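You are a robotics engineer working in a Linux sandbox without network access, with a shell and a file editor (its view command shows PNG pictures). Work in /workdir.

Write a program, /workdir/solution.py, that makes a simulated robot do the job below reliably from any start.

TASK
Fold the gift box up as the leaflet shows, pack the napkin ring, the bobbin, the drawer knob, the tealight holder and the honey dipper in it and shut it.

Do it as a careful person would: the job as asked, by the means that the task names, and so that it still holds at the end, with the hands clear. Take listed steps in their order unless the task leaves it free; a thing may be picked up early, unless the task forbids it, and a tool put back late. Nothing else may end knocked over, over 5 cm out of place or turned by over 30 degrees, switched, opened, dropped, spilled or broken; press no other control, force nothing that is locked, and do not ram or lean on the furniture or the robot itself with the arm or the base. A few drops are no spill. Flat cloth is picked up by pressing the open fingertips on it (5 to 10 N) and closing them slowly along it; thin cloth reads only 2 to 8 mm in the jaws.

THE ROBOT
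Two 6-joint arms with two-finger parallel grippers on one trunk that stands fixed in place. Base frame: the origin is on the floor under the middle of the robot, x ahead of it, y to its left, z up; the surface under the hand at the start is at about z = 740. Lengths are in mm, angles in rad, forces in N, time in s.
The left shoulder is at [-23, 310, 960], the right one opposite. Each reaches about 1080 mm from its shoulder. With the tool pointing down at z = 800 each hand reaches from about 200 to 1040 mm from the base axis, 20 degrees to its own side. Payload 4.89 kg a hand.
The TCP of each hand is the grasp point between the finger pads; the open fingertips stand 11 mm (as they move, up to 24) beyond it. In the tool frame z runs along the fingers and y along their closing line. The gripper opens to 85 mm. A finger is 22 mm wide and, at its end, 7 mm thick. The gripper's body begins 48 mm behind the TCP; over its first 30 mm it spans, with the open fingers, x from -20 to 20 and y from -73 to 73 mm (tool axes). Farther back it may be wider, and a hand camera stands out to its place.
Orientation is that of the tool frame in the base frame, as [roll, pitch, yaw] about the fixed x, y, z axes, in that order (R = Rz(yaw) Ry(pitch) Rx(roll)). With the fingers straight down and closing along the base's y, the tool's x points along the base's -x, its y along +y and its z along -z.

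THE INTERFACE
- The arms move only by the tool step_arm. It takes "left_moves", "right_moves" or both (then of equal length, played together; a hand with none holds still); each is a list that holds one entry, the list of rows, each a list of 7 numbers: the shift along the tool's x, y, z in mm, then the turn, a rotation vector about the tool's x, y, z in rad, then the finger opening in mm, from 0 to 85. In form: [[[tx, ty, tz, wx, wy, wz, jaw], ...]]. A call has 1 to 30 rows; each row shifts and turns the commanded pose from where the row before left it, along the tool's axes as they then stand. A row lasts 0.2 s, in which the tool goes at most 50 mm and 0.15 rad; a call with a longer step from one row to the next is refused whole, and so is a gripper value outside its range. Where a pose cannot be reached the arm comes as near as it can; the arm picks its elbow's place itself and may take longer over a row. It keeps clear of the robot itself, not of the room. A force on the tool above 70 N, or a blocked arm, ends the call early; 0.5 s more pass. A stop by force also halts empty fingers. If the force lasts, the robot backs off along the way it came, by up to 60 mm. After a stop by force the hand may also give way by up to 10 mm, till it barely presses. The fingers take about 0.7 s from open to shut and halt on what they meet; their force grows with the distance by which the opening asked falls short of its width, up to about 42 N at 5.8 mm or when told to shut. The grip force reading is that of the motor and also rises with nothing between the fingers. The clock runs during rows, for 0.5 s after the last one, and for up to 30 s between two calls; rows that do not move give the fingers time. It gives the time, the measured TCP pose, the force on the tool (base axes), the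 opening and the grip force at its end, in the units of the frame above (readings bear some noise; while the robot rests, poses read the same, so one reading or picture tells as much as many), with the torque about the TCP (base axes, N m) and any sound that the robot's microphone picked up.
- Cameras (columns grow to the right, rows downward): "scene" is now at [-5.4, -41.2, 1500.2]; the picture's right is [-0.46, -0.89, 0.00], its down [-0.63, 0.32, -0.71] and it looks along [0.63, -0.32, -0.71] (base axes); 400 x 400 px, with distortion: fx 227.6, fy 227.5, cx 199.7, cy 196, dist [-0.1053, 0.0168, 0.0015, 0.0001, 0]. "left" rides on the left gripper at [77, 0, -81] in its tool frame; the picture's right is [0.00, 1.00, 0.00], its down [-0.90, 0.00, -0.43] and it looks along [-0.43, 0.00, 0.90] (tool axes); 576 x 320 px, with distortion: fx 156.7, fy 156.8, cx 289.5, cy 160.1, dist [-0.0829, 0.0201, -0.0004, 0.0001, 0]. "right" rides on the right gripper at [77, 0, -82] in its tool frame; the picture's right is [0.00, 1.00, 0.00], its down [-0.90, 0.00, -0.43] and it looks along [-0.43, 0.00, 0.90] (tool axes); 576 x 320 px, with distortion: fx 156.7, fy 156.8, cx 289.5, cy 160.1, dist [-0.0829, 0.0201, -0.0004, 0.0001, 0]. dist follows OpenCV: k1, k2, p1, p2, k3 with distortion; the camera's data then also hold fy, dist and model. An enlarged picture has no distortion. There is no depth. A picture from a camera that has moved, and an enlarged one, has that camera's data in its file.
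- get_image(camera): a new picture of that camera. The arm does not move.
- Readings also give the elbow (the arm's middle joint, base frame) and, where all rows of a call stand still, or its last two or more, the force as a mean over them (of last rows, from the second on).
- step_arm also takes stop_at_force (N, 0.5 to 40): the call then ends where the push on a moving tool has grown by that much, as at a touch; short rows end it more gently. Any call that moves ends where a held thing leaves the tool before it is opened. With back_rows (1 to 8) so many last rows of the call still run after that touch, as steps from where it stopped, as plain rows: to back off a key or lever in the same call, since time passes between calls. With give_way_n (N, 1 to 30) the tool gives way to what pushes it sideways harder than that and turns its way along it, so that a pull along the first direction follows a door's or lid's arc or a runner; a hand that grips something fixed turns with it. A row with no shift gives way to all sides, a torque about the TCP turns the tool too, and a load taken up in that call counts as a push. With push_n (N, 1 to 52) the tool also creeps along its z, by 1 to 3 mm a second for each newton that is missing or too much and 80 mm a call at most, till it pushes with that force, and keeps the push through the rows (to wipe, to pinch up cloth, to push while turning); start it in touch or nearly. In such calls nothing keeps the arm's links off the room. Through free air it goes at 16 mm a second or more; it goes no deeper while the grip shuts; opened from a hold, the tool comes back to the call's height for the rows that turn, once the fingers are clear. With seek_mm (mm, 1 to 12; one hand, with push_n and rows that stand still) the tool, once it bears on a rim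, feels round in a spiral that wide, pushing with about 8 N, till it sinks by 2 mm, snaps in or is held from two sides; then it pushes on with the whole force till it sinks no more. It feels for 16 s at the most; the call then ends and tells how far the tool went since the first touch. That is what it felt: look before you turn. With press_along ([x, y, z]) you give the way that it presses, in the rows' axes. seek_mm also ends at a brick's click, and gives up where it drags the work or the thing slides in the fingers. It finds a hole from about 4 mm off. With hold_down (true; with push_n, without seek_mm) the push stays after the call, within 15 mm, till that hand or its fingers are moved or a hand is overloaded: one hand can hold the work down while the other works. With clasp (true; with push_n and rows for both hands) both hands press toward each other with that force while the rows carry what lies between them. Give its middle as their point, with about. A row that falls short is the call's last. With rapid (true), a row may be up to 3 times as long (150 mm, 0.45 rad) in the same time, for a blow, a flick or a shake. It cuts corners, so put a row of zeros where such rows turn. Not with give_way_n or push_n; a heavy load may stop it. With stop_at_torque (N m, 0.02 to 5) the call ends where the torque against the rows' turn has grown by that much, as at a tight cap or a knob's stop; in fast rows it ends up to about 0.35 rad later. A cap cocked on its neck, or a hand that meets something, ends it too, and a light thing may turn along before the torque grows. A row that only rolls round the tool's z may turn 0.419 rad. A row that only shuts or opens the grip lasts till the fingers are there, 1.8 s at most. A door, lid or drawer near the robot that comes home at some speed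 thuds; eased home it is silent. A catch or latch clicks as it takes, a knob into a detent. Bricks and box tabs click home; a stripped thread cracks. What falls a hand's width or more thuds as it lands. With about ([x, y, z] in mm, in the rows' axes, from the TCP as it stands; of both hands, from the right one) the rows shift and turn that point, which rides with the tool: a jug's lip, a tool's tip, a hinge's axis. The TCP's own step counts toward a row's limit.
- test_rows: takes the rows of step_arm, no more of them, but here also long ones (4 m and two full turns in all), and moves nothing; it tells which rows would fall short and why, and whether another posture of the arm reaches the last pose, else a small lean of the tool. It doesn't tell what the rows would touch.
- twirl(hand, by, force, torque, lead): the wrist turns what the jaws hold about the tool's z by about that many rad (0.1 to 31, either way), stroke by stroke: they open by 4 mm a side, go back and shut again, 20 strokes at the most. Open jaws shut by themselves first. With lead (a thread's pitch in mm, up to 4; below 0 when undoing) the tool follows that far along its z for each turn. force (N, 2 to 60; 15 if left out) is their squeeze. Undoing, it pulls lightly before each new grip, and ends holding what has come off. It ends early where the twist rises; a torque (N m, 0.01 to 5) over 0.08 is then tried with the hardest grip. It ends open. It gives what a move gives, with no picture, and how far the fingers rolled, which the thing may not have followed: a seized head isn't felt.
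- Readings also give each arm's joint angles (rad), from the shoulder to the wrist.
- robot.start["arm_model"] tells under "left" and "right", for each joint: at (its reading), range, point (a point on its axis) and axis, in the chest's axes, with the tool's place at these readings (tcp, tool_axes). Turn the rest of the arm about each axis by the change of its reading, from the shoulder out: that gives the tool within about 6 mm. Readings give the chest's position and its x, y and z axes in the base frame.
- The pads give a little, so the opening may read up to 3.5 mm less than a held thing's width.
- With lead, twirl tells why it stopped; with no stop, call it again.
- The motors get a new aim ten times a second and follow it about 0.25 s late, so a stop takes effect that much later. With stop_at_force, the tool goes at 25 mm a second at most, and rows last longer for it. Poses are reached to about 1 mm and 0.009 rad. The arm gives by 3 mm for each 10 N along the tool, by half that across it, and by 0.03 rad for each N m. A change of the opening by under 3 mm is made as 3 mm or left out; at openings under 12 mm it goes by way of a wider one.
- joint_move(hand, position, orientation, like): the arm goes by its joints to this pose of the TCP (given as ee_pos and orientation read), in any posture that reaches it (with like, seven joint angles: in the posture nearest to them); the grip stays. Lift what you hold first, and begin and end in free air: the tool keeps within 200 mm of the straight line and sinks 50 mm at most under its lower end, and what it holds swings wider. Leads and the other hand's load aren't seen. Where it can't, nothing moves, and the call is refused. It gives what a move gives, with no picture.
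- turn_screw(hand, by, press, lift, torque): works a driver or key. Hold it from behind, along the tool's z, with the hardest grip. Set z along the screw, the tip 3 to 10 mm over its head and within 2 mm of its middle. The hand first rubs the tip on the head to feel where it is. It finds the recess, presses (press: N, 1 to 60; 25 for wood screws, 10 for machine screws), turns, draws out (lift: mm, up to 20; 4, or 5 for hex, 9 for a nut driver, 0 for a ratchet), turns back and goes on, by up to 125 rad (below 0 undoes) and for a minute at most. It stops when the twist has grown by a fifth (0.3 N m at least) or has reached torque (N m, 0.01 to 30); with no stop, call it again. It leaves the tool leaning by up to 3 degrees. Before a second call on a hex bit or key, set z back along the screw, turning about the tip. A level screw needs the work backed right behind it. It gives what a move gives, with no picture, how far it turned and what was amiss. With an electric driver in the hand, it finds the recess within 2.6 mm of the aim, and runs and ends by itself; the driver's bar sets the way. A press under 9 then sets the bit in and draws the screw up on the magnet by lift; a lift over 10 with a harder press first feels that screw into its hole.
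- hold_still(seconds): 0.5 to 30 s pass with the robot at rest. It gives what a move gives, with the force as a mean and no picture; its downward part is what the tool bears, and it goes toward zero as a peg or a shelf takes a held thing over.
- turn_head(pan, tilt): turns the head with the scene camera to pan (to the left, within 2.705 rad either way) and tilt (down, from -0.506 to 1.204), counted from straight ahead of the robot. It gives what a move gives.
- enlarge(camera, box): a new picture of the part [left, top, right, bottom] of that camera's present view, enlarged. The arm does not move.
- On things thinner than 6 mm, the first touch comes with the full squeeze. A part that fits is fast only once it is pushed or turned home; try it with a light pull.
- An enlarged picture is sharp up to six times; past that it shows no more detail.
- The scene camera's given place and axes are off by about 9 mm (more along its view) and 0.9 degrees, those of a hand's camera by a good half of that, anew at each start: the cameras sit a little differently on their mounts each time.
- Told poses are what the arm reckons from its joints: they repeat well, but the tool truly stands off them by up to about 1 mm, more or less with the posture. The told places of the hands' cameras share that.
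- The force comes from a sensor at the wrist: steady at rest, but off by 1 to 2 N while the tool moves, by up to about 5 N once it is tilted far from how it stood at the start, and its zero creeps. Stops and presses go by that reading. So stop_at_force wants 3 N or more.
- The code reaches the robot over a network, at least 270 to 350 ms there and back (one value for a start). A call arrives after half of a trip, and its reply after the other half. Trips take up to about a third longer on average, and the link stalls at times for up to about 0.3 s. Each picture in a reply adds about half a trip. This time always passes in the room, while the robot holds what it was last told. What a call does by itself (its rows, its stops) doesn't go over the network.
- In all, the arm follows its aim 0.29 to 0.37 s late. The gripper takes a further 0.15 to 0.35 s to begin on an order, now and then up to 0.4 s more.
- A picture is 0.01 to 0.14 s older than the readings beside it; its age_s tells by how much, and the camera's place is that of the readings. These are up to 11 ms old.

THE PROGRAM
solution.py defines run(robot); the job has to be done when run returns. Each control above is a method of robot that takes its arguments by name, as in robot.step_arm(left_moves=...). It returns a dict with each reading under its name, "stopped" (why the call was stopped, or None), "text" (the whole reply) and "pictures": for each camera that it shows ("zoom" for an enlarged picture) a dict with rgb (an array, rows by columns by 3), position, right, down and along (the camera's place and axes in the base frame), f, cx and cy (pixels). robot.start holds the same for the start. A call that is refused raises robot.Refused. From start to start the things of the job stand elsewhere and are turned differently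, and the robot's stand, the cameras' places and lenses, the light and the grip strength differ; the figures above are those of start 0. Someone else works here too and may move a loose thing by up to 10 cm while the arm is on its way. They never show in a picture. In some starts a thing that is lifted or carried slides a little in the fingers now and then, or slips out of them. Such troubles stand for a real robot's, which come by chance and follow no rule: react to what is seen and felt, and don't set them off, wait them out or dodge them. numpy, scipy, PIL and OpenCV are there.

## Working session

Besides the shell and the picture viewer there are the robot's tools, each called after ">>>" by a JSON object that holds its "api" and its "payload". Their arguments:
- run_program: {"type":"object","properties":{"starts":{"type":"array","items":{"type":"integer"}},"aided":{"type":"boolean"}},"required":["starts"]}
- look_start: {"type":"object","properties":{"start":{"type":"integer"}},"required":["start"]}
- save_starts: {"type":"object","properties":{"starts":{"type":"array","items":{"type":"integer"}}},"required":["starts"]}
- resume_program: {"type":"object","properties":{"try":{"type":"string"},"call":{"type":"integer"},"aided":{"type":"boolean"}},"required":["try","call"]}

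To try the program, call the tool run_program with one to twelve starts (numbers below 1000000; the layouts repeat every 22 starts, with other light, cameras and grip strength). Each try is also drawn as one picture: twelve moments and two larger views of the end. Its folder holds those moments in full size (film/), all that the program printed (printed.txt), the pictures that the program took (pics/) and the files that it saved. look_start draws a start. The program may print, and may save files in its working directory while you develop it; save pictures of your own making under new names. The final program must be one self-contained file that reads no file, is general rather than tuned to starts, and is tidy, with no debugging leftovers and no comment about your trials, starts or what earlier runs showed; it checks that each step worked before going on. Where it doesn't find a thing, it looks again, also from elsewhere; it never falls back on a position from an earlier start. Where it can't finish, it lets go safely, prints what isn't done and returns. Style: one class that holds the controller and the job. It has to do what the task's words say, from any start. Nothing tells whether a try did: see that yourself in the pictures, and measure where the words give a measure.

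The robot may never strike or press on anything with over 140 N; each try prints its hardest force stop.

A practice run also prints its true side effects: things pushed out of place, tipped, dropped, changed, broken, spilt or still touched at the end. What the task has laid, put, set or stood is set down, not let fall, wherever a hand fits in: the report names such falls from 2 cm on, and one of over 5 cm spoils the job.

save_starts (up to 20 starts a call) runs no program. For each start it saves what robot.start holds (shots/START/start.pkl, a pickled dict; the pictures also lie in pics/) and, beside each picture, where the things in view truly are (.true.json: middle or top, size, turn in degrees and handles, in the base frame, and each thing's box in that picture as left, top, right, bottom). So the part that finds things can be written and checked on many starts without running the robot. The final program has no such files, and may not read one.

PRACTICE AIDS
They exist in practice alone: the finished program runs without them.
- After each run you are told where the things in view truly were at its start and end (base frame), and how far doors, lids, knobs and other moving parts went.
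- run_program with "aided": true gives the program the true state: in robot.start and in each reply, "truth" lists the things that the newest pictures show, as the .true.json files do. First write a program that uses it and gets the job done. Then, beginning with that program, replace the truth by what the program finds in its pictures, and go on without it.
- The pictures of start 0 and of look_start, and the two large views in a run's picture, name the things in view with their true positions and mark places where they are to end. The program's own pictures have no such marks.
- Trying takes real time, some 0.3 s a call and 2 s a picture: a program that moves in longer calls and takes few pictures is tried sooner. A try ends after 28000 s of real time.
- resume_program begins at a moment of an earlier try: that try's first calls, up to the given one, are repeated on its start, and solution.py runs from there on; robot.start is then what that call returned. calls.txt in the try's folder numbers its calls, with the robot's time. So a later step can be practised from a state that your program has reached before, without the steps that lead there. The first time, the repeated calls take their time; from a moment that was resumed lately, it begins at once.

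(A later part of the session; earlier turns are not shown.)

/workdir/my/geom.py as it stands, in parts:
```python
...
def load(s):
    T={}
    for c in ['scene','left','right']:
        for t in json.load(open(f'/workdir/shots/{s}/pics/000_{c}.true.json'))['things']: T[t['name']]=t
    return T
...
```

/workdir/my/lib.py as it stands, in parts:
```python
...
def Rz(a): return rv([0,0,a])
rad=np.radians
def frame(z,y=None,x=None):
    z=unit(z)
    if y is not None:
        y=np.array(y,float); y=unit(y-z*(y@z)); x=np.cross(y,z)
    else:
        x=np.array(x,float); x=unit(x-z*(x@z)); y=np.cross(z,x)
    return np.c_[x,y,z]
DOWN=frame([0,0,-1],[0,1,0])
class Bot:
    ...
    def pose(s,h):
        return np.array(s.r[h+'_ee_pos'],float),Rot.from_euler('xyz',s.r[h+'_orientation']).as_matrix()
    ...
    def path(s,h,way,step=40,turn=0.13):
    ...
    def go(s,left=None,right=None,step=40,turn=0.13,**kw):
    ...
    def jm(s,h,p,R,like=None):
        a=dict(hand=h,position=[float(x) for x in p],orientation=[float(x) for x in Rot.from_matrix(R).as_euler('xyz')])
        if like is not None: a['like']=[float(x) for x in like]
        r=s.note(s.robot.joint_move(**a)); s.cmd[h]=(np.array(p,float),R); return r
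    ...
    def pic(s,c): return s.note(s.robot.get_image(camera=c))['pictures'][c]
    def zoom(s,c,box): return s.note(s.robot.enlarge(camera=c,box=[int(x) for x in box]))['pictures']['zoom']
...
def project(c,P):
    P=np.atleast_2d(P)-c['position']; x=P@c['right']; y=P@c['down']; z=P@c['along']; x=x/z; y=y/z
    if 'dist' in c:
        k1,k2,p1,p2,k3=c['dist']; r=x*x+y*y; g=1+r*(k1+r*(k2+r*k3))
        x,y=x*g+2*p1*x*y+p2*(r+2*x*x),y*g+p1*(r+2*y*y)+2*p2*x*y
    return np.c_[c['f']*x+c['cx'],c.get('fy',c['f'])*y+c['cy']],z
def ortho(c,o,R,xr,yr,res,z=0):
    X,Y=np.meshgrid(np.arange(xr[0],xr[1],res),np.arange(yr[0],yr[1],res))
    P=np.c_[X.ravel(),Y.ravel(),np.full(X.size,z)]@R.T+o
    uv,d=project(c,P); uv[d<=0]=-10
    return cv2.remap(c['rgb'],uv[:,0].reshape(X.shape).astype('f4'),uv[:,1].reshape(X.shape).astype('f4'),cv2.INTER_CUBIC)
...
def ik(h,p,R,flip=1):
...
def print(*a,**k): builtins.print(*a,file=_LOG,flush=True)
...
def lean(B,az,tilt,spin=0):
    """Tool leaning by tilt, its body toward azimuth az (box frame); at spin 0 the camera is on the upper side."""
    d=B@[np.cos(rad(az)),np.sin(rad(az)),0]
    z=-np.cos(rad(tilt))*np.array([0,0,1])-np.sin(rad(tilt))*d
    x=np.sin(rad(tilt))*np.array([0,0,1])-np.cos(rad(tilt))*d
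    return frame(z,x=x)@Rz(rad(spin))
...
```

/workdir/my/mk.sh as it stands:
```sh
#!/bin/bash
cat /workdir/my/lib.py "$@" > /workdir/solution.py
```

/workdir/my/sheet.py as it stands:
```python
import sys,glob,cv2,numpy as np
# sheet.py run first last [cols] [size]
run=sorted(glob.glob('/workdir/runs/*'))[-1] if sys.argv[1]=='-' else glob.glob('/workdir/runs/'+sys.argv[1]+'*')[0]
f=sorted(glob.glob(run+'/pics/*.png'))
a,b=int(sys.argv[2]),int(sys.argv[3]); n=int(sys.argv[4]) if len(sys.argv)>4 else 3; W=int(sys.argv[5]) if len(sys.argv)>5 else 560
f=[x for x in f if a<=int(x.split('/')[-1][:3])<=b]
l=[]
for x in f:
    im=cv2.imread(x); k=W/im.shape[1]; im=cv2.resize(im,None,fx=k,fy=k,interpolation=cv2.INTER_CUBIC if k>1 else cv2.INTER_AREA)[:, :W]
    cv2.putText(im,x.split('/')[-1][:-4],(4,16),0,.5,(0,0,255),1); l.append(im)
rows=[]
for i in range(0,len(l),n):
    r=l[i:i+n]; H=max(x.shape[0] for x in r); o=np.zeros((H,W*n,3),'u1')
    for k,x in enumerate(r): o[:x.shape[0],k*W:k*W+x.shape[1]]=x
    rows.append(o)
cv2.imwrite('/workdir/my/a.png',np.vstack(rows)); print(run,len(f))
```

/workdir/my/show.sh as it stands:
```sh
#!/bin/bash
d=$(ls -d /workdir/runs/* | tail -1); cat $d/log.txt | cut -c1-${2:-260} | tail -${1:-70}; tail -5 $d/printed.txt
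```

```bash
cd /workdir; my/show.sh 70 400
```

```text
hold L [-238.5  449.1  260.4] F [ 0.2 -0.7  0.9] R [11.1 58.6 24.7] F [-4.7 -0.6 12.3] box [0. 0. 1.] -4.0 0 {}
dragged L [-238.2  449.   260.3] F [ 0.2 -0.7  0.6] R [-81.8  52.1  24.5] F [ 3.5 -1.8 11.1] box [-86.9  -4.1   1. ] -4.0 0 {}
hold L [-151.6  453.1  260.4] F [-0.2 -1.   1.1] R [  9.5 -41.5  24.3] F [-6.2  0.3 20.7] box [0. 0. 1.] -4.0 0 {}
under L [-163.4   19.5   -7.1] F [-0.3 -1.2 -3.6] R [  9.6 -41.5  24.3] F [-5.6  0.9 20.6] box [0. 0. 1.] -4.0 0 {}
    T [ 107.7 -393.4  140. ]
t-7 L [-161.7   19.5    4.2] F [-2.1 -1.8 -3.7] R [  9.7 -41.5  24.3] F [-5.6  0.6 20.8] box [0. 0. 1.] -4.0 0 {'left side': 2.1}
    T [ 132.8 -321.5  150. ]
t-3 L [-162.    19.7    6.1] F [-0.1 -0.4 -5.3] R [  9.7 -41.5  24.3] F [-5.6  0.3 20.8] box [0. 0. 1.] -4.0 0 {'left side': 4.1}
    T [  68.7 -265.9   80. ]
t0 L [-162.3   19.7    8.6] F [-0.1 -1.8 -5.7] R [  9.8 -41.5  24.3] F [-5.4  0.3 20.5] box [0. 0. 1.] -4.0 0 {'left side': 6.2}
    T [ 171.3 -298.8  160. ]
t5 L [-162.1   19.8   11. ] F [-2.2  0.7 -6.4] R [  9.9 -41.5  24.3] F [-5.   0.1 20.5] box [0. 0. 1.] -4.0 0 {'left side': 9.3}
    T [  55.2 -216.7   60. ]
t10 L [-161.7   19.7   14.4] F [-1.9  0.4 -8.5] R [ 10.  -41.5  24.3] F [-5.1  0.  20.6] box [1.  0.1 1. ] -4.0 0 {'left side': 12.8}
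    T [  57.3 -246.6   80. ]
t20 L [-160.4   19.6   21.7] F [-3.5  0.6 -7.8] R [ 10.1 -41.6  24.1] F [-4.   0.4 20.4] box [1.  0.1 1. ] -4.0 0 {'left side': 20.7}
    T [  49.5 -277.2   50. ]
back L [-164.5   19.2   -7.2] F [ 0.7 -0.5 -3.1] R [ 10.2 -41.6  24.1] F [-4.5  0.7 20.3] box [1.  0.1 1. ] -4.0 0 {'left side': 8.0}
    T [  67.3 -245.9   80. ]
top45 L [-150.6   19.9   36.5] F [-2.1 -0.5 -9.2] R [ 10.4 -41.6  24.1] F [-3.4  0.5 20.5] box [1.  0.1 1. ] -4.0 0 {'left side': 42.5}
    T [  55. -357.   70.]
back L [-160.9   19.6    9.1] F [ 0.9 -1.  -2.5] R [ 10.4 -41.6  24.1] F [-3.7  0.3 20.3] box [1.  0.1 1. ] -4.0 0 {'left side': 20.5}
    T [ 112.3 -172.6  130. ]
top70 L [-138.2   19.7   45.8] F [-5.1 -0.3 -5.8] R [ 11.1 -41.4  24.2] F [-1.4  1.  19.4] box [2.  0.1 1. ] -4.0 0 {'left side': 63.1}
    T [  54.3 -347.1   70. ]
back L [-160.9   19.1    9.2] F [ 0.3 -1.5 -3.6] R [ 11.1 -41.4  24.2] F [-1.5  0.9 19.7] box [2.  0.1 1. ] -4.0 0 {'left side': 32.7}
    T [ 164.1 -339.4  170. ]
top90 L [-125.6   19.6   49.7] F [-4.7 -0.9 -2.7] R [ 11.1 -41.4  24.2] F [-1.1  1.  19.6] box [2.  0.1 1. ] -4.0 0 {'left side': 82.5}
    T [  44.4 -347.8   50. ]
back L [-160.5   19.8    8.9] F [ 0.3 -1.3 -2.2] R [ 11.2 -41.4  24.2] F [-1.4  0.8 20. ] box [2.  0.1 1. ] -4.0 0 {'left side': 43.8}
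    T [ 135.1 -211.1  150. ]
top120 L [-105.8   19.1   47. ] F [-3.8 -1.6 -0.2] R [ 11.2 -41.4  24.2] F [-1.3  0.8 19.4] box [2.  0.1 1. ] -4.0 0 {'left side': 111.7}
    T [  96.1 -514.5  120. ]
back L [-160.5   19.2    9. ] F [ 0.2 -0.8 -3. ] R [ 11.2 -41.4  24.2] F [-1.3  0.6 19.8] box [2.  0.1 1. ] -4.0 0 {'left side': 61.1}
    T [  90.8 -294.4  110. ]
top150 L [-93.   19.3  37.4] F [-10.    1.8  10.2] R [ 11.3 -41.5  24.3] F [ 0.1 -0.1 18.8] box [2.  0.1 1. ] -4.0 0 {'left back ear': -3.9, 'left side': 136.4, 'left front ear': -3.9}
    T [ 228.3 -254.7  210. ]
back L [-160.5   19.7    9.4] F [ 0.3  0.1 -4. ] R [ 11.3 -41.5  24.2] F [-0.9  0.3 20.1] box [2.  0.1 1. ] -5.0 0 {'left back ear': -1.2, 'left side': 77.9, 'left front ear': -1.2}
    T [   8.  -400.4   20. ]
{'left back ear': -1.2, 'left side': 77.9, 'left front ear': -1.2}
{'left back ear': -1.2, 'left side': 77.9, 'left front ear': -1.2}
{'left back ear': -1.2, 'left side': 77.9, 'left front ear': -1.2}
```

```bash
cd /workdir; cat > my/e5.py <<'E'
def run(robot):
    b=Bot(robot)
    # right hand looks at the left one
    b.go(left=[([450,100,1000],DOWN,85)])
    RR=frame([0,1,-0.3],x=[0,0,1])
    b.jm('right',[450,-230,1030],RR); print(b.r['right_joint angles'])
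    out=[]
    for spin,j in ((90,85),(90,40),(90,0),(0,0)):
        b.go(left=[([450,100,1000],Rz(rad(spin))@DOWN,j),(None,),(None,)])
        c=b.pic('right'); u=project(c,np.array([450,100,1070.]))[0][0]
        z=b.zoom('right',[u[0]-60,u[1]-62,u[0]+60,u[1]+45]); out.append((z,b.pose('left'),j))
        u=project(c,np.array([450,100,1020.]))[0][0]
        z=b.zoom('right',[u[0]-45,u[1]-26,u[0]+45,u[1]+26]); out.append((z,b.pose('left'),j))
    pickle.dump(out,open('grip.pkl','wb'))
    rng=np.random.default_rng(0); data=[]
    b.strict=False
    b.jm('right',[500,-400,1000],DOWN)
    for k in range(12):
        b.jm('left',[450,350,1050],DOWN)
        RR=lean(np.eye(3),rng.uniform(190,260),rng.uniform(0,50),rng.choice([90,180,-90])+rng.uniform(-20,20))
        pr=np.array([600,0,930.])
        try: b.jm('right',pr,RR)
        except robot.Refused as e: print('ref',e); continue
        b.go(right=[(None,None,int(rng.choice([0,0,85])))]*2)
        for m in range(6):
            RL=lean(np.eye(3),rng.uniform(-20,160),rng.uniform(0,40),rng.uniform(0,360)); a=rad(rng.uniform(20,120))
            pl=pr+[330*np.cos(a),330*np.sin(a),rng.uniform(0,40)]
            if ik('left',pl,RL) is None: continue
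            try: b.jm('left',pl,RL)
            except robot.Refused as e: print('ref',str(e)[:200]); continue
            b.go(left=[(None,None,int(rng.choice([0,0,85])))]*2)
            p,R=b.pose('left')
            for n in range(8):
                t=pr+[rng.uniform(-150,60),rng.uniform(-120,0),rng.uniform(-10,60)]
                r=robot.test_rows(left_moves=[[[*map(float,R.T@(t-p)),0,0,0,b.jaw['left']]]])
                data.append(dict(L=(p,R),R=b.pose('right'),ql=b.r['left_joint angles'],qr=b.r['right_joint angles'],jl=b.jaw['left'],jr=b.jaw['right'],t=t,text=r['text']))
            print(r['text'])
    pickle.dump(data,open('coll.pkl','wb'))
E
my/mk.sh my/e5.py
```

```text
(no output)
```

>>> {"api": "run_program", "payload": {"starts": [15]}}

```text
start 15: the program crashed; ended at 10 s after 5 calls; force stops 0; side effects: none; picture: runs/013_start15/film.png
truly, at the start (base frame, mm): gift box middle [572.0, -210.0, 741.0], turned 2.0 degrees; napkin ring middle [588.0, -507.0, 751.0], turned -19.0 degrees; gift box inside top [572.0, -208.0, 743.0], turned 2.0 degrees; bobbin middle [582.0, -606.0, 752.0], turned -6.0 degrees; drawer knob middle [480.0, -468.0, 752.0], turned -158.0 degrees; tealight holder middle [787.0, -406.0, 751.0], turned -83.0 degrees; honey dipper middle [879.0, -550.0, 751.0], turned -16.0 degrees; gift box left front ear middle [457.0, -342.0, 741.0], turned to -0.0 degrees (shut 90.0, open 0.0); gift box back wall middle [567.0, -84.0, 741.0], turned to -0.0 degrees (shut 90.0, open 0.0); gift box lid middle [563.0, 36.0, 741.0], turned to 0.0 degrees (shut 90.0, open 0.0); gift box inner wall middle [579.0, -390.0, 741.0], turned to 0.0 degrees (shut 90.0, open 0.0); gift box left lid wing middle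 [452.0, 35.0, 741.0], turned to 0.0 degrees (shut 90.0, open 0.0); gift box left back ear middle [447.0, -90.0, 741.0], turned to 0.0 degrees (shut 90.0, open 0.0); gift box right lid wing middle [673.0, 44.0, 741.0], turned to 0.0 degrees (shut 90.0, open 0.0); gift box right back ear middle [688.0, -80.0, 741.0], turned to 0.0 degrees (shut 90.0, open 0.0); gift box wall top middle [578.0, -363.0, 741.0], turned to 0.0 degrees (shut 90.0, open 0.0)
truly, at the end (base frame, mm): gift box middle [572.0, -210.0, 741.0], turned 2.0 degrees; napkin ring middle [588.0, -507.0, 751.0], turned -19.0 degrees; gift box inside top [572.0, -208.0, 743.0], turned 2.0 degrees; bobbin middle [582.0, -606.0, 752.0], turned -6.0 degrees; drawer knob middle [480.0, -468.0, 752.0], turned -158.0 degrees; tealight holder middle [787.0, -406.0, 751.0], turned -83.0 degrees; honey dipper middle [879.0, -550.0, 751.0], turned -16.0 degrees; gift box left lid wing middle [452.0, 35.0, 741.0], turned to 0.0 degrees (shut 90.0, open 0.0); gift box lid flap middle [558.0, 152.0, 741.0], turned to 0.0 degrees (shut 90.0, open 0.0); gift box left side middle [452.0, -215.0, 741.0], turned to 0.0 degrees (shut 90.0, open 0.0); gift box lid middle [563.0, 36.0, 741.0], turned to 0.0 degrees (shut 90.0, open 0.0); gift box left front ear middle [457.0, -342.0, 741.0], turned to -0.0 degrees (shut 90.0, open 0.0); gift box left back ear middle [447.0, -90.0, 741.0], turned to 0.0 degrees (shut 90.0, open 0.0); gift box front wall middle [577.0, -336.0, 741.0], turned to -0.0 degrees (shut 90.0, open 0.0); gift box back wall middle [567.0, -84.0, 741.0], turned to -0.0 degrees (shut 90.0, open 0.0); gift box wall top middle [578.0, -363.0, 741.0], turned to 0.0 degrees (shut 90.0, open 0.0)
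truly, parts that move: gift box left front ear turns from 90 (shut) to 0 (open) degrees: -0 at the start, -0 to -0 on the way, -0 at the end; gift box back wall turns from 90 (shut) to 0 (open) degrees: -0 at the start, -0 to -0 on the way, -0 at the end; gift box lid turns from 90 (shut) to 0 (open) degrees: 0 at the start, 0 to 0 on the way, 0 at the end; gift box inner wall turns from 90 (shut) to 0 (open) degrees: 0 at the start, 0 to 0 on the way, 0 at the end; gift box left lid wing turns from 90 (shut) to 0 (open) degrees: 0 at the start, 0 to 0 on the way, 0 at the end; gift box left back ear turns from 90 (shut) to 0 (open) degrees: 0 at the start, 0 to 0 on the way, 0 at the end; gift box right lid wing turns from 90 (shut) to 0 (open) degrees: 0 at the start, 0 to 0 on the way, 0 at the end; gift box right back ear turns from 90 (shut) to 0 (open) degrees: 0 at the start, 0 to 0 on the way, 0 at the end
Traceback (most recent call last):
  File "solution.py", line 149, in run
    z=b.zoom('right',[u[0]-60,u[1]-62,u[0]+60,u[1]+45]); out.append((z,b.pose('left'),j))
  File "solution.py", line 73, in zoom
    def zoom(s,c,box): return s.note(s.robot.enlarge(camera=c,box=[int(x) for x in box]))['pictures']['zoom']
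                                     ~~~~~~~~~~~~~~~^^^^^^^^^^^^^^^^^^^^^^^^^^^^^^^^^^^^
Refused: -3 is not a number from 0 to 320
```

```bash
cd /workdir; my/show.sh 30 300; python3 my/sheet.py - 1 200 4 450
```

```text
[-0.454, -0.058, 0.0, 2.168, 1.145, 0.536, 0.539]
           ~~~~~~~~~~~~^^
Refused: -3 is not a number from 0 to 320
/workdir/runs/013_start15 1
```

View /workdir/my/a.png

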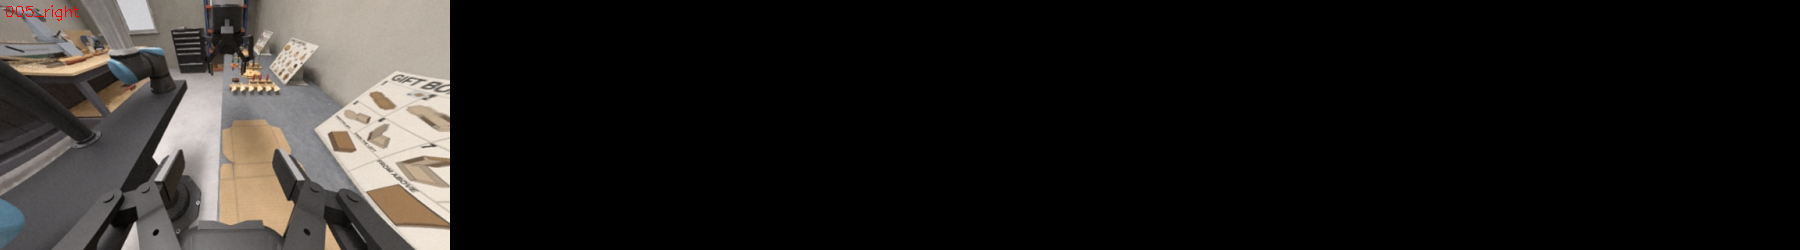

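```bash
cd /workdir; python3 - <<'E'
s=open('/workdir/my/lib.py').read()
s=s.replace("box=[int(x) for x in box]","box=[int(x) for x in np.clip(box,0,[400,400]*2 if c=='scene' else [576,320]*2)]")
open('/workdir/my/lib.py','w').write(s)
s=open('/workdir/my/e5.py').read()
s=s.replace("RR=frame([0,1,-0.3],x=[0,0,1])","RR=frame([0,1,0.1],x=[0,0,1])").replace("[450,-230,1030]","[450,-200,950]").replace("((90,85),(90,40),(90,0),(0,0))","((-90,85),(-90,40),(-90,0),(0,0))")
s=s.replace("u[0]-60,u[1]-62,u[0]+60,u[1]+45","u[0]-80,u[1]-50,u[0]+80,u[1]+42").replace("u[0]-45,u[1]-26,u[0]+45,u[1]+26","u[0]-45,u[1]-28,u[0]+45,u[1]+22")
open('/workdir/my/e5.py','w').write(s)
E
my/mk.sh my/e5.py
```

```text
(no output)
```

>>> {"api": "run_program", "payload": {"starts": [15], "aided": true}}

```text
start 15: the program ran to its end; ended at 625 s after 667 calls; force stops 0; side effects: none; picture: runs/014_start15/film.png
truly, at the start (base frame, mm): gift box middle [572.0, -210.0, 741.0], turned 2.0 degrees; napkin ring middle [588.0, -507.0, 751.0], turned -19.0 degrees; gift box inside top [572.0, -208.0, 743.0], turned 2.0 degrees; bobbin middle [582.0, -606.0, 752.0], turned -6.0 degrees; drawer knob middle [480.0, -468.0, 752.0], turned -158.0 degrees; tealight holder middle [787.0, -406.0, 751.0], turned -83.0 degrees; honey dipper middle [879.0, -550.0, 751.0], turned -16.0 degrees; gift box left front ear middle [457.0, -342.0, 741.0], turned to -0.0 degrees (shut 90.0, open 0.0); gift box back wall middle [567.0, -84.0, 741.0], turned to -0.0 degrees (shut 90.0, open 0.0); gift box lid middle [563.0, 36.0, 741.0], turned to 0.0 degrees (shut 90.0, open 0.0); gift box inner wall middle [579.0, -390.0, 741.0], turned to 0.0 degrees (shut 90.0, open 0.0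); gift box left lid wing middle [452.0, 35.0, 741.0], turned to 0.0 degrees (shut 90.0, open 0.0); gift box left back ear middle [447.0, -90.0, 741.0], turned to 0.0 degrees (shut 90.0, open 0.0); gift box right lid wing middle [673.0, 44.0, 741.0], turned to 0.0 degrees (shut 90.0, open 0.0); gift box right back ear middle [688.0, -80.0, 741.0], turned to 0.0 degrees (shut 90.0, open 0.0); gift box wall top middle [578.0, -363.0, 741.0], turned to 0.0 degrees (shut 90.0, open 0.0)
truly, at the end (base frame, mm): gift box middle [572.0, -210.0, 741.0], turned 2.0 degrees; napkin ring middle [588.0, -507.0, 751.0], turned -19.0 degrees; gift box inside top [572.0, -208.0, 743.0], turned 2.0 degrees; bobbin middle [582.0, -606.0, 752.0], turned -6.0 degrees; drawer knob middle [480.0, -468.0, 752.0], turned -158.0 degrees; tealight holder middle [787.0, -406.0, 751.0], turned -83.0 degrees; honey dipper middle [879.0, -550.0, 751.0], turned -16.0 degrees; gift box lid middle [563.0, 36.0, 741.0], turned to 0.0 degrees (shut 90.0, open 0.0); gift box right lid wing middle [673.0, 44.0, 741.0], turned to 0.0 degrees (shut 90.0, open 0.0); gift box back wall middle [567.0, -84.0, 741.0], turned to -0.0 degrees (shut 90.0, open 0.0); gift box right back ear middle [688.0, -80.0, 741.0], turned to 0.0 degrees (shut 90.0, open 0.0); gift box left lid wing middle [452.0, 35.0, 741.0], turned to 0.0 degrees (shut 90.0, open 0.0); gift box lid flap middle [558.0, 152.0, 741.0], turned to 0.0 degrees (shut 90.0, open 0.0); vane middle [775.0, 484.0, 768.0], turned -90.0 degrees; vane middle [719.0, 483.0, 768.0], turned -90.0 degrees; gift box left back ear middle [447.0, -90.0, 741.0], turned to 0.0 degrees (shut 90.0, open 0.0)
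truly, parts that move: gift box left front ear turns from 90 (shut) to 0 (open) degrees: -0 at the start, -0 to -0 on the way, -0 at the end; gift box back wall turns from 90 (shut) to 0 (open) degrees: -0 at the start, -0 to -0 on the way, -0 at the end; gift box lid turns from 90 (shut) to 0 (open) degrees: 0 at the start, 0 to 0 on the way, 0 at the end; gift box inner wall turns from 90 (shut) to 0 (open) degrees: 0 at the start, 0 to 0 on the way, 0 at the end; gift box left lid wing turns from 90 (shut) to 0 (open) degrees: 0 at the start, 0 to 0 on the way, 0 at the end; gift box left back ear turns from 90 (shut) to 0 (open) degrees: 0 at the start, 0 to 0 on the way, 0 at the end; gift box right lid wing turns from 90 (shut) to 0 (open) degrees: 0 at the start, 0 to 0 on the way, 0 at the end; gift box right back ear turns from 90 (shut) to 0 (open) degrees: 0 at the start, 0 to 0 on the way, 0 at the end
```

```bash
cd /workdir; my/show.sh 30 300; cat > my/t.py <<'E'
import sys,glob; sys.path.insert(0,'/workdir/my')
from lib import *
d=sorted(glob.glob('/workdir/runs/*'))[-1]
G=pickle.load(open(d+'/grip.pkl','rb')); L=[]
for k,(z,(p,R),j) in enumerate(G):
    if k%2: continue
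    A=np.c_[R[:,1],R[:,2],R[:,0]] if k<6 else np.c_[R[:,0],R[:,2],R[:,1]]
    im=ortho(z,p,A,(-110,110),(-170,40),0.3)[:,:,::-1].copy()
    im=(255*(im/255.)**0.6).astype('u1')
    for v in range(-100,101,20): cv2.line(im,(int((v+110)/.3),0),(int((v+110)/.3),999),(0,200,0) if v else (0,0,255),1)
    for v in range(-160,41,20): cv2.line(im,(0,int((v+170)/.3)),(999,int((v+170)/.3)),(0,200,0) if v else (0,0,255),1)
    L.append(im)
cv2.imwrite('/workdir/my/a.png',np.vstack([np.hstack(L[:2]),np.hstack(L[2:])]))
E
python3 my/t.py
```

```text
every row is in reach
left hand would fall short: row 1 (row 1: the arm would meet the other arm; short by 46.0 mm and 0.0 rad; no clear posture reaches the last pose from here; it does with the tool turned by [-0.401, -0.209, 0.244] rad about the base axes)
every row is in reach
every row is in reach
left hand would fall short: row 1 (row 1: joint 6 at its end (1 is at the shoulder); short by 286.0 mm and 0.017 rad; another posture of the arm reaches the last pose)
every row is in reach
every row is in reach
left hand would fall short: row 1 (row 1: joint 6 at its end (1 is at the shoulder); short by 121.0 mm and 0.017 rad; another posture of the arm reaches the last pose)
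every row is in reach
left hand would fall short: row 1 (row 1: joint 6 at its end (1 is at the shoulder); short by 218.0 mm and 0.0 rad; another posture of the arm reaches the last pose)
every row is in reach
left hand would fall short: row 1 (row 1: joint 6 at its end (1 is at the shoulder); short by 142.0 mm and 0.017 rad; no clear posture reaches the last pose from here; it does with the tool turned by [-0.192, -0.489, 0.017] rad about the base axes)
left hand would fall short: row 1 (row 1: the arm would meet the other arm; short by 111.0 mm and 0.0 rad; no clear posture reaches the last pose from here; it does with the tool turned by [-0.436, -0.227, 0.175] rad about the base axes)
left hand would fall short: row 1 (row 1: the arm would meet the other arm; short by 10.0 mm and 0.0 rad; no clear posture reaches the last pose from here; it does with the tool turned by [-0.087, -0.209, 0.122] rad about the base axes)
left hand would fall short: row 1 (row 1: the arm would meet the other arm; short by 226.0 mm and 0.0 rad; no clear posture reaches the last pose from here; it does with the tool turned by [0.087, -0.244, 0.07] rad about the base axes)
left hand would fall short: row 1 (row 1: joint 6 at its end (1 is at the shoulder); short by 261.0 mm and 0.017 rad; no clear posture reaches the last pose from here; it does with the tool turned by [-0.262, 0.035, 0.035] rad about the base axes)
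left hand would fall short: row 1 (row 1: the arm would meet the other arm; short by 153.0 mm and 0.0 rad; no clear posture reaches the last pose from here)
left hand would fall short: row 1 (row 1: the arm would meet the other arm; short by 51.0 mm and 0.0 rad; no clear posture reaches the last pose from here; it does with the tool turned by [-0.262, 0.052, -0.017] rad about the base axes)
left hand would fall short: row 1 (row 1: the arm would meet the other arm; short by 39.0 mm and 0.0 rad; no clear posture reaches the last pose from here; it does with the tool turned by [-0.175, 0.192, -0.052] rad about the base axes)
every row is in reach
left hand would fall short: row 1 (row 1: the arm would meet the other arm; short by 112.0 mm and 0.0 rad; another posture of the arm reaches the last pose)
every row is in reach
left hand would fall short: row 1 (row 1: the arm would meet the other arm; short by 136.0 mm and 0.0 rad; no clear posture reaches the last pose from here)
left hand would fall short: row 1 (row 1: the arm would meet the other arm; short by 114.0 mm and 0.0 rad; no clear posture reaches the last pose from here)
every row is in reach
ref it found no way there; nothing moved
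every row is in reach
left hand would fall short: row 1 (row 1: the arm would meet the other arm; short by 106.0 mm and 0.0 rad; no clear posture reaches the last pose from here; it does with the tool turned by [-0.244, -0.454, 0.087] rad about the base axes)
left hand would fall short: row 1 (row 1: the arm would meet the other arm; short by 163.0 mm and 0.0 rad; no clear posture reaches the last pose from here; it does with the tool turned by [-0.262, 0.0, 0.07] rad about the base axes)
left hand would fall short: row 1 (row 1: the arm would meet the other arm; short by 138.0 mm and 0.0 rad; no clear posture reaches the last pose from here; it does with the tool turned by [-0.314, -0.367, 0.192] rad about the base axes)
```

View /workdir/my/a.png

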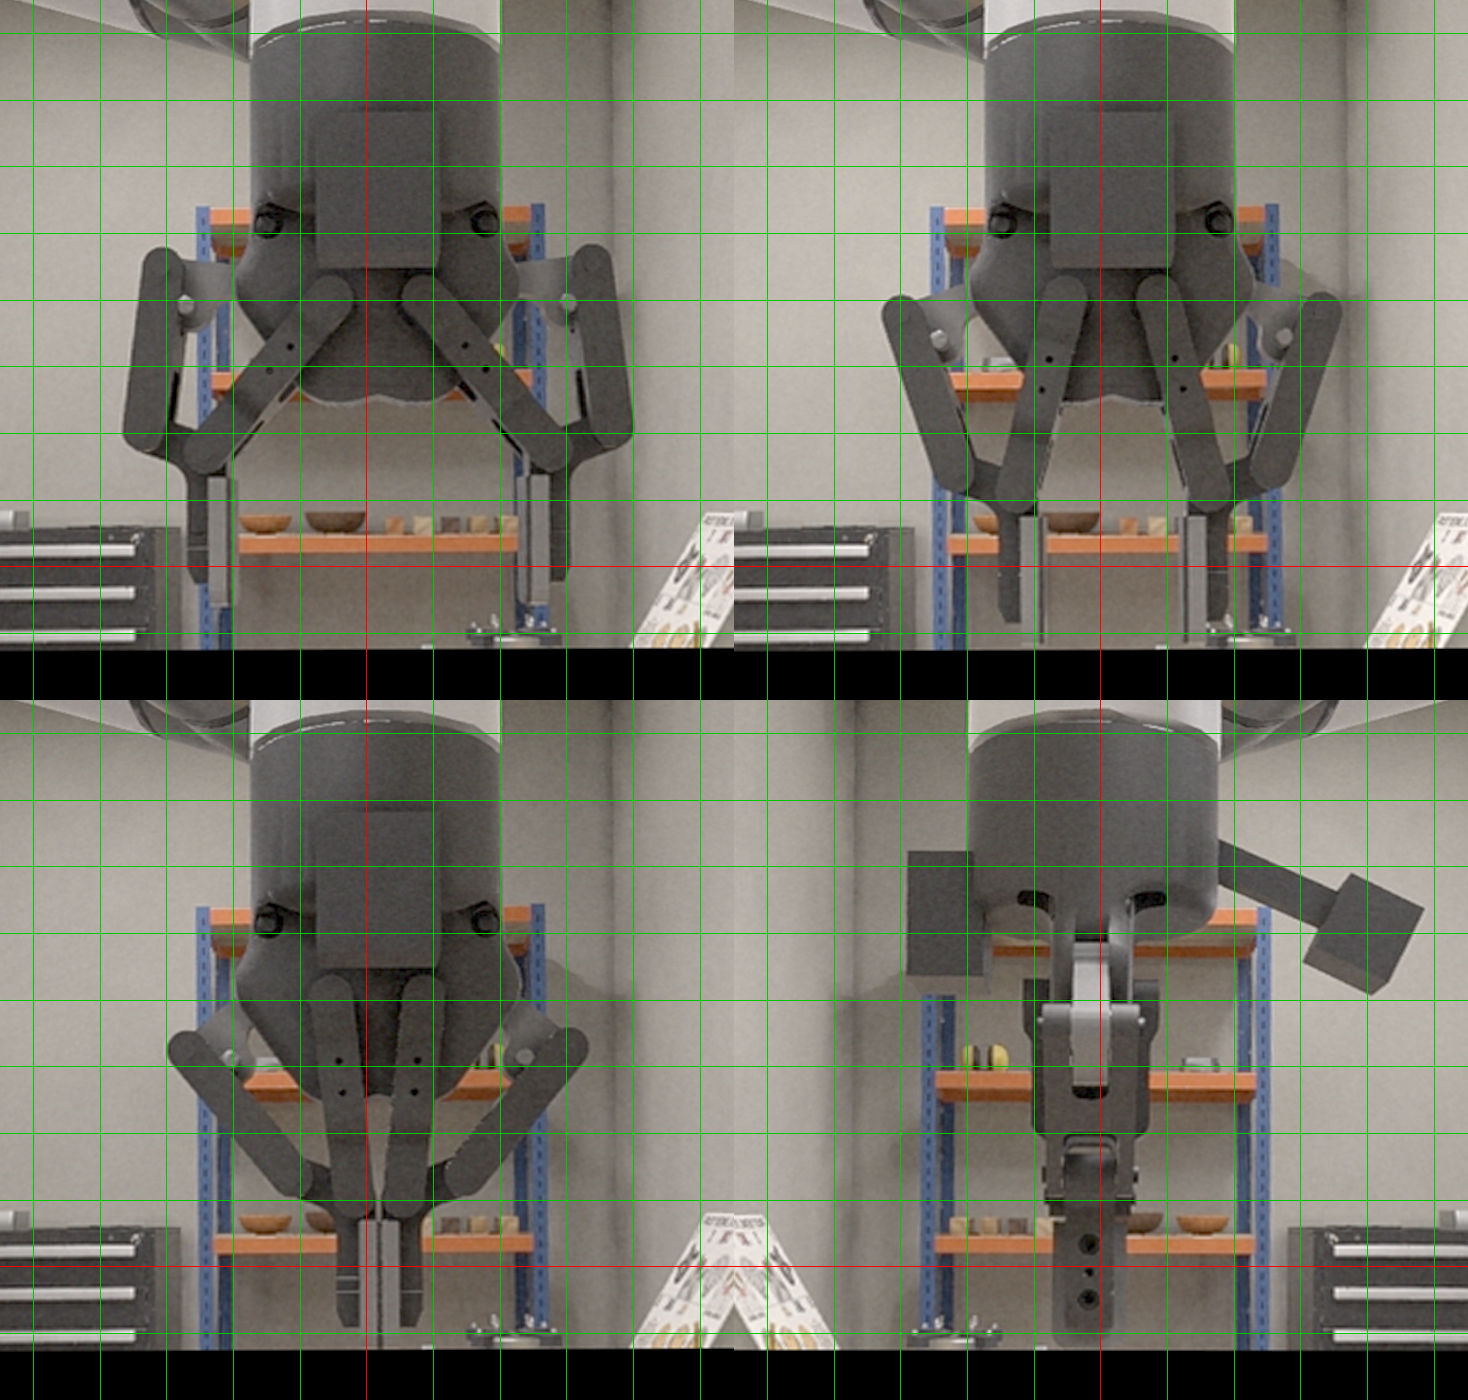

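```bash
cd /workdir; ls; ls my runs; cat my/lib.py
```

```text
log.txt
my
pics
runs
shots
solution.py
start0
my:
a.png
e1.py
e2.py
e3.py
e4.py
e5.py
geom.py
hand0.png
hand1.png
hand2.png
hand3.png
lib.py
map0.png
map1.png
maps.py
mk.sh
mont.py
scene0.png
scene1.png
sheet.py
show.sh
t.py

runs:
003_start5
004_start9
005_start9
006_start9
007_start9
008_start9
009_start9
010_start9
011_start9
012_start9
013_start15
014_start15
import numpy as np, cv2, json, pickle, time
from scipy.spatial.transform import Rotation as Rot
np.set_printoptions(precision=1,suppress=True,linewidth=200)
def unit(v):
    v=np.array(v,float); return v/np.linalg.norm(v)
def rv(v): return Rot.from_rotvec(v).as_matrix()
def Rz(a): return rv([0,0,a])
rad=np.radians
def frame(z,y=None,x=None):
    z=unit(z)
    if y is not None:
        y=np.array(y,float); y=unit(y-z*(y@z)); x=np.cross(y,z)
    else:
        x=np.array(x,float); x=unit(x-z*(x@z)); y=np.cross(z,x)
    return np.c_[x,y,z]
DOWN=frame([0,0,-1],[0,1,0])
class Bot:
    strict=True
    def __init__(s,robot):
        s.robot=robot; s.r=robot.start; s.cmd={}; s.jaw={}; s.truth={}
        for h in('left','right'):
            s.cmd[h]=s.pose(h); s.jaw[h]=float(np.clip(round(s.r[h+'_opening']),0,85))
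        s.note(s.r)
    def note(s,r):
        if 'left_ee_pos' in r: s.r=r
        for t in r.get('truth') or []: s.truth[t['name']]=t
        return r
    def pose(s,h):
        return np.array(s.r[h+'_ee_pos'],float),Rot.from_euler('xyz',s.r[h+'_orientation']).as_matrix()
    def force(s,h): return np.array(s.r[h+'_wrist_force'])
    def path(s,h,way,step=40,turn=0.13):
        p,R=s.cmd[h]; j=s.jaw[h]; out=[]
        for w in way:
            p2=p if w[0] is None else np.array(w[0],float); R2=R if len(w)<2 or w[1] is None else w[1]
            j2=j if len(w)<3 or w[2] is None else w[2]
            d=Rot.from_matrix(R.T@R2).as_rotvec()
            n=max(1,int(np.ceil(max(np.linalg.norm(p2-p)/step,np.linalg.norm(d)/turn)-1e-6)))
            for i in range(1,n+1): out.append((p+(p2-p)*i/n,R@rv(d*i/n),j2))
            p,R,j=p2,R2,j2
        return out
    def go(s,left=None,right=None,step=40,turn=0.13,**kw):
        P={h:s.path(h,w,step,turn) for h,w in(('left',left),('right',right)) if w}
        n=max(len(v) for v in P.values())
        for v in P.values(): v+=[v[-1]]*(n-len(v))
        for k in range(0,n,30):
            a={}
            for h,v in P.items():
                rows=[]; p,R=s.cmd[h]
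                for p2,R2,j in v[k:k+30]:
                    rows.append([float(x) for x in [*(R.T@(p2-p)),*Rot.from_matrix(R.T@R2).as_rotvec(),j]]); p,R=p2,R2
                s.cmd[h]=(p,R); s.jaw[h]=j; a[h+'_moves']=[rows]
            r=s.note(s.robot.step_arm(**a,**kw))
            short=[l for l in r['text'].split('\n') if 'out of reach' in l or 'fall short' in l or 'fell short' in l]
            if short:
                print('  SHORT',short)
                for h in P: s.cmd[h]=s.pose(h)
                if s.strict: raise RuntimeError(short[0])
                break
            if r['stopped']:
                print('  stopped:',r['stopped'][:70])
                for h in P: s.cmd[h]=s.pose(h)
                break
        return r
    def one(s,h,way,**kw): return s.go(**{h:way},**kw)
    def jm(s,h,p,R,like=None):
        a=dict(hand=h,position=[float(x) for x in p],orientation=[float(x) for x in Rot.from_matrix(R).as_euler('xyz')])
        if like is not None: a['like']=[float(x) for x in like]
        r=s.note(s.robot.joint_move(**a)); s.cmd[h]=(np.array(p,float),R); return r
    def err(s,h):
        p,R=s.pose(h); q,S=s.cmd[h]
        return p-q,np.degrees(Rot.from_matrix(R@S.T).as_rotvec())
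    def pic(s,c): return s.note(s.robot.get_image(camera=c))['pictures'][c]
    def zoom(s,c,box): return s.note(s.robot.enlarge(camera=c,box=[int(x) for x in np.clip(box,0,[400,400]*2 if c=='scene' else [576,320]*2)]))['pictures']['zoom']
    def angles(s): return {n[9:]:t['now'] for n,t in s.truth.items() if 'now' in t}
    def box(s):
        T=s.truth; c=np.array(T['gift box']['centre']); a=rad(T['gift box']['yaw']); c[2]=740
        return c,Rz(a)
def project(c,P):
    P=np.atleast_2d(P)-c['position']; x=P@c['right']; y=P@c['down']; z=P@c['along']; x=x/z; y=y/z
    if 'dist' in c:
        k1,k2,p1,p2,k3=c['dist']; r=x*x+y*y; g=1+r*(k1+r*(k2+r*k3))
        x,y=x*g+2*p1*x*y+p2*(r+2*x*x),y*g+p1*(r+2*y*y)+2*p2*x*y
    return np.c_[c['f']*x+c['cx'],c.get('fy',c['f'])*y+c['cy']],z
def ortho(c,o,R,xr,yr,res,z=0):
    X,Y=np.meshgrid(np.arange(xr[0],xr[1],res),np.arange(yr[0],yr[1],res))
    P=np.c_[X.ravel(),Y.ravel(),np.full(X.size,z)]@R.T+o
    uv,d=project(c,P); uv[d<=0]=-10
    return cv2.remap(c['rgb'],uv[:,0].reshape(X.shape).astype('f4'),uv[:,1].reshape(X.shape).astype('f4'),cv2.INTER_CUBIC)
def loadpic(path):
    c=json.load(open(path.replace('.png','.json'))); c={k:np.array(v) if isinstance(v,list) else v for k,v in c.items()}
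    c['rgb']=cv2.imread(path)[:,:,::-1].copy(); return c
LO=np.array([-2.967,-1.658,0.035,-1.152,-2.967,-3.054]); HI=np.array([2.967,1.955,2.862,4.765,2.967,3.054])
SIDE={'left':-1,'right':1}
def ik(h,p,R,flip=1):
    s=SIDE[h]; z=R[:,2]; W=np.array(p,float)-242*z-[60,-420*s,960]
    r=np.hypot(W[0],W[1])
    if r<140: return None
    psi=np.arctan2(W[1],W[0])-np.arcsin(134*s/r)
    u=np.array([np.cos(psi),np.sin(psi),0]); a=np.array([-u[1],u[0],0])
    n=flip*unit(np.cross(z,a)); V=W-100*n; X,Z=V@u,V[2]
    c=(X*X+Z*Z-425**2-392**2)/(2*425*392)
    if abs(c)>1: return None
    q3=np.arccos(c); q2=np.arctan2(X,Z)-np.arctan2(392*np.sin(q3),425+392*c)
    q4=q2+q3+np.arctan2(n[2],n@u); q4=(q4+1.3)%(2*np.pi)-1.3
    q5=flip*np.arccos(np.clip(s*z@a,-1,1))
    q6=s*np.arctan2(n@R[:,1],-n@R[:,0])
    return np.array([s*psi,q2,q3,q4,q5,q6])
def extra(r):
    return [l for l in r['text'].split('\n') if not l.startswith(('left_','right_','chest','head','time_s','left joints','right joints'))]
def st(b,h,tag=''):
    p,R=b.pose(h); e=b.err(h)
    print(tag,h,'t',b.r['time_s'],'p',p,'err',e[0],e[1],'F',b.force(h),'jaw',b.r[h+'_opening'],b.r[h+'_finger_force'],*extra(b.r))
def tiplen(j): return float(np.interp(j,[0,20,40,60,72,85],[23.8,24.1,22.7,18.9,15.5,10.8]))
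def ang(b,*names):
    a=b.angles(); return {k:v for k,v in a.items() if (k in names if names else abs(v)>1)}
def shot(b,P,half=40,cam='scene'):
    c=b.cams[cam] if hasattr(b,'cams') and cam in b.cams else b.robot.start['pictures'][cam]
    u=project(c,P)[0][0]; return b.zoom(cam,[u[0]-half,u[1]-half,u[0]+half,u[1]+half])
_LOG=open('log.txt','w')
import builtins
def print(*a,**k): builtins.print(*a,file=_LOG,flush=True)
def extra(r):
    return [l[:220] for l in r['text'].split('\n') if not l.startswith(('left_','right_','chest','head','time_s','left joints','right joints','stopped in'))]
def both(b,tag,c,B):
    o=[tag]
    for h in('left','right'): o+=[h[0].upper(),B.T@(b.pose(h)[0]-c),'F',B.T@b.force(h)]
    t=b.truth['gift box']
    print(*o,'box',B.T@(t['centre']-c),t['yaw'],t['tilt'],ang(b),*extra(b.r))
def lean(B,az,tilt,spin=0):
    """Tool leaning by tilt, its body toward azimuth az (box frame); at spin 0 the camera is on the upper side."""
    d=B@[np.cos(rad(az)),np.sin(rad(az)),0]
    z=-np.cos(rad(tilt))*np.array([0,0,1])-np.sin(rad(tilt))*d
    x=np.sin(rad(tilt))*np.array([0,0,1])-np.cos(rad(tilt))*d
    return frame(z,x=x)@Rz(rad(spin))
def tcp(tip,R,j=0):
    """TCP for the fingertips' middle over tip[:2] with their lowest corner at tip[2]."""
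    low=11*abs(R[2,0])+(7+j/2)*abs(R[2,1])
    return np.array(tip,float)+[0,0,low]-R[:,2]*tiplen(j)
```

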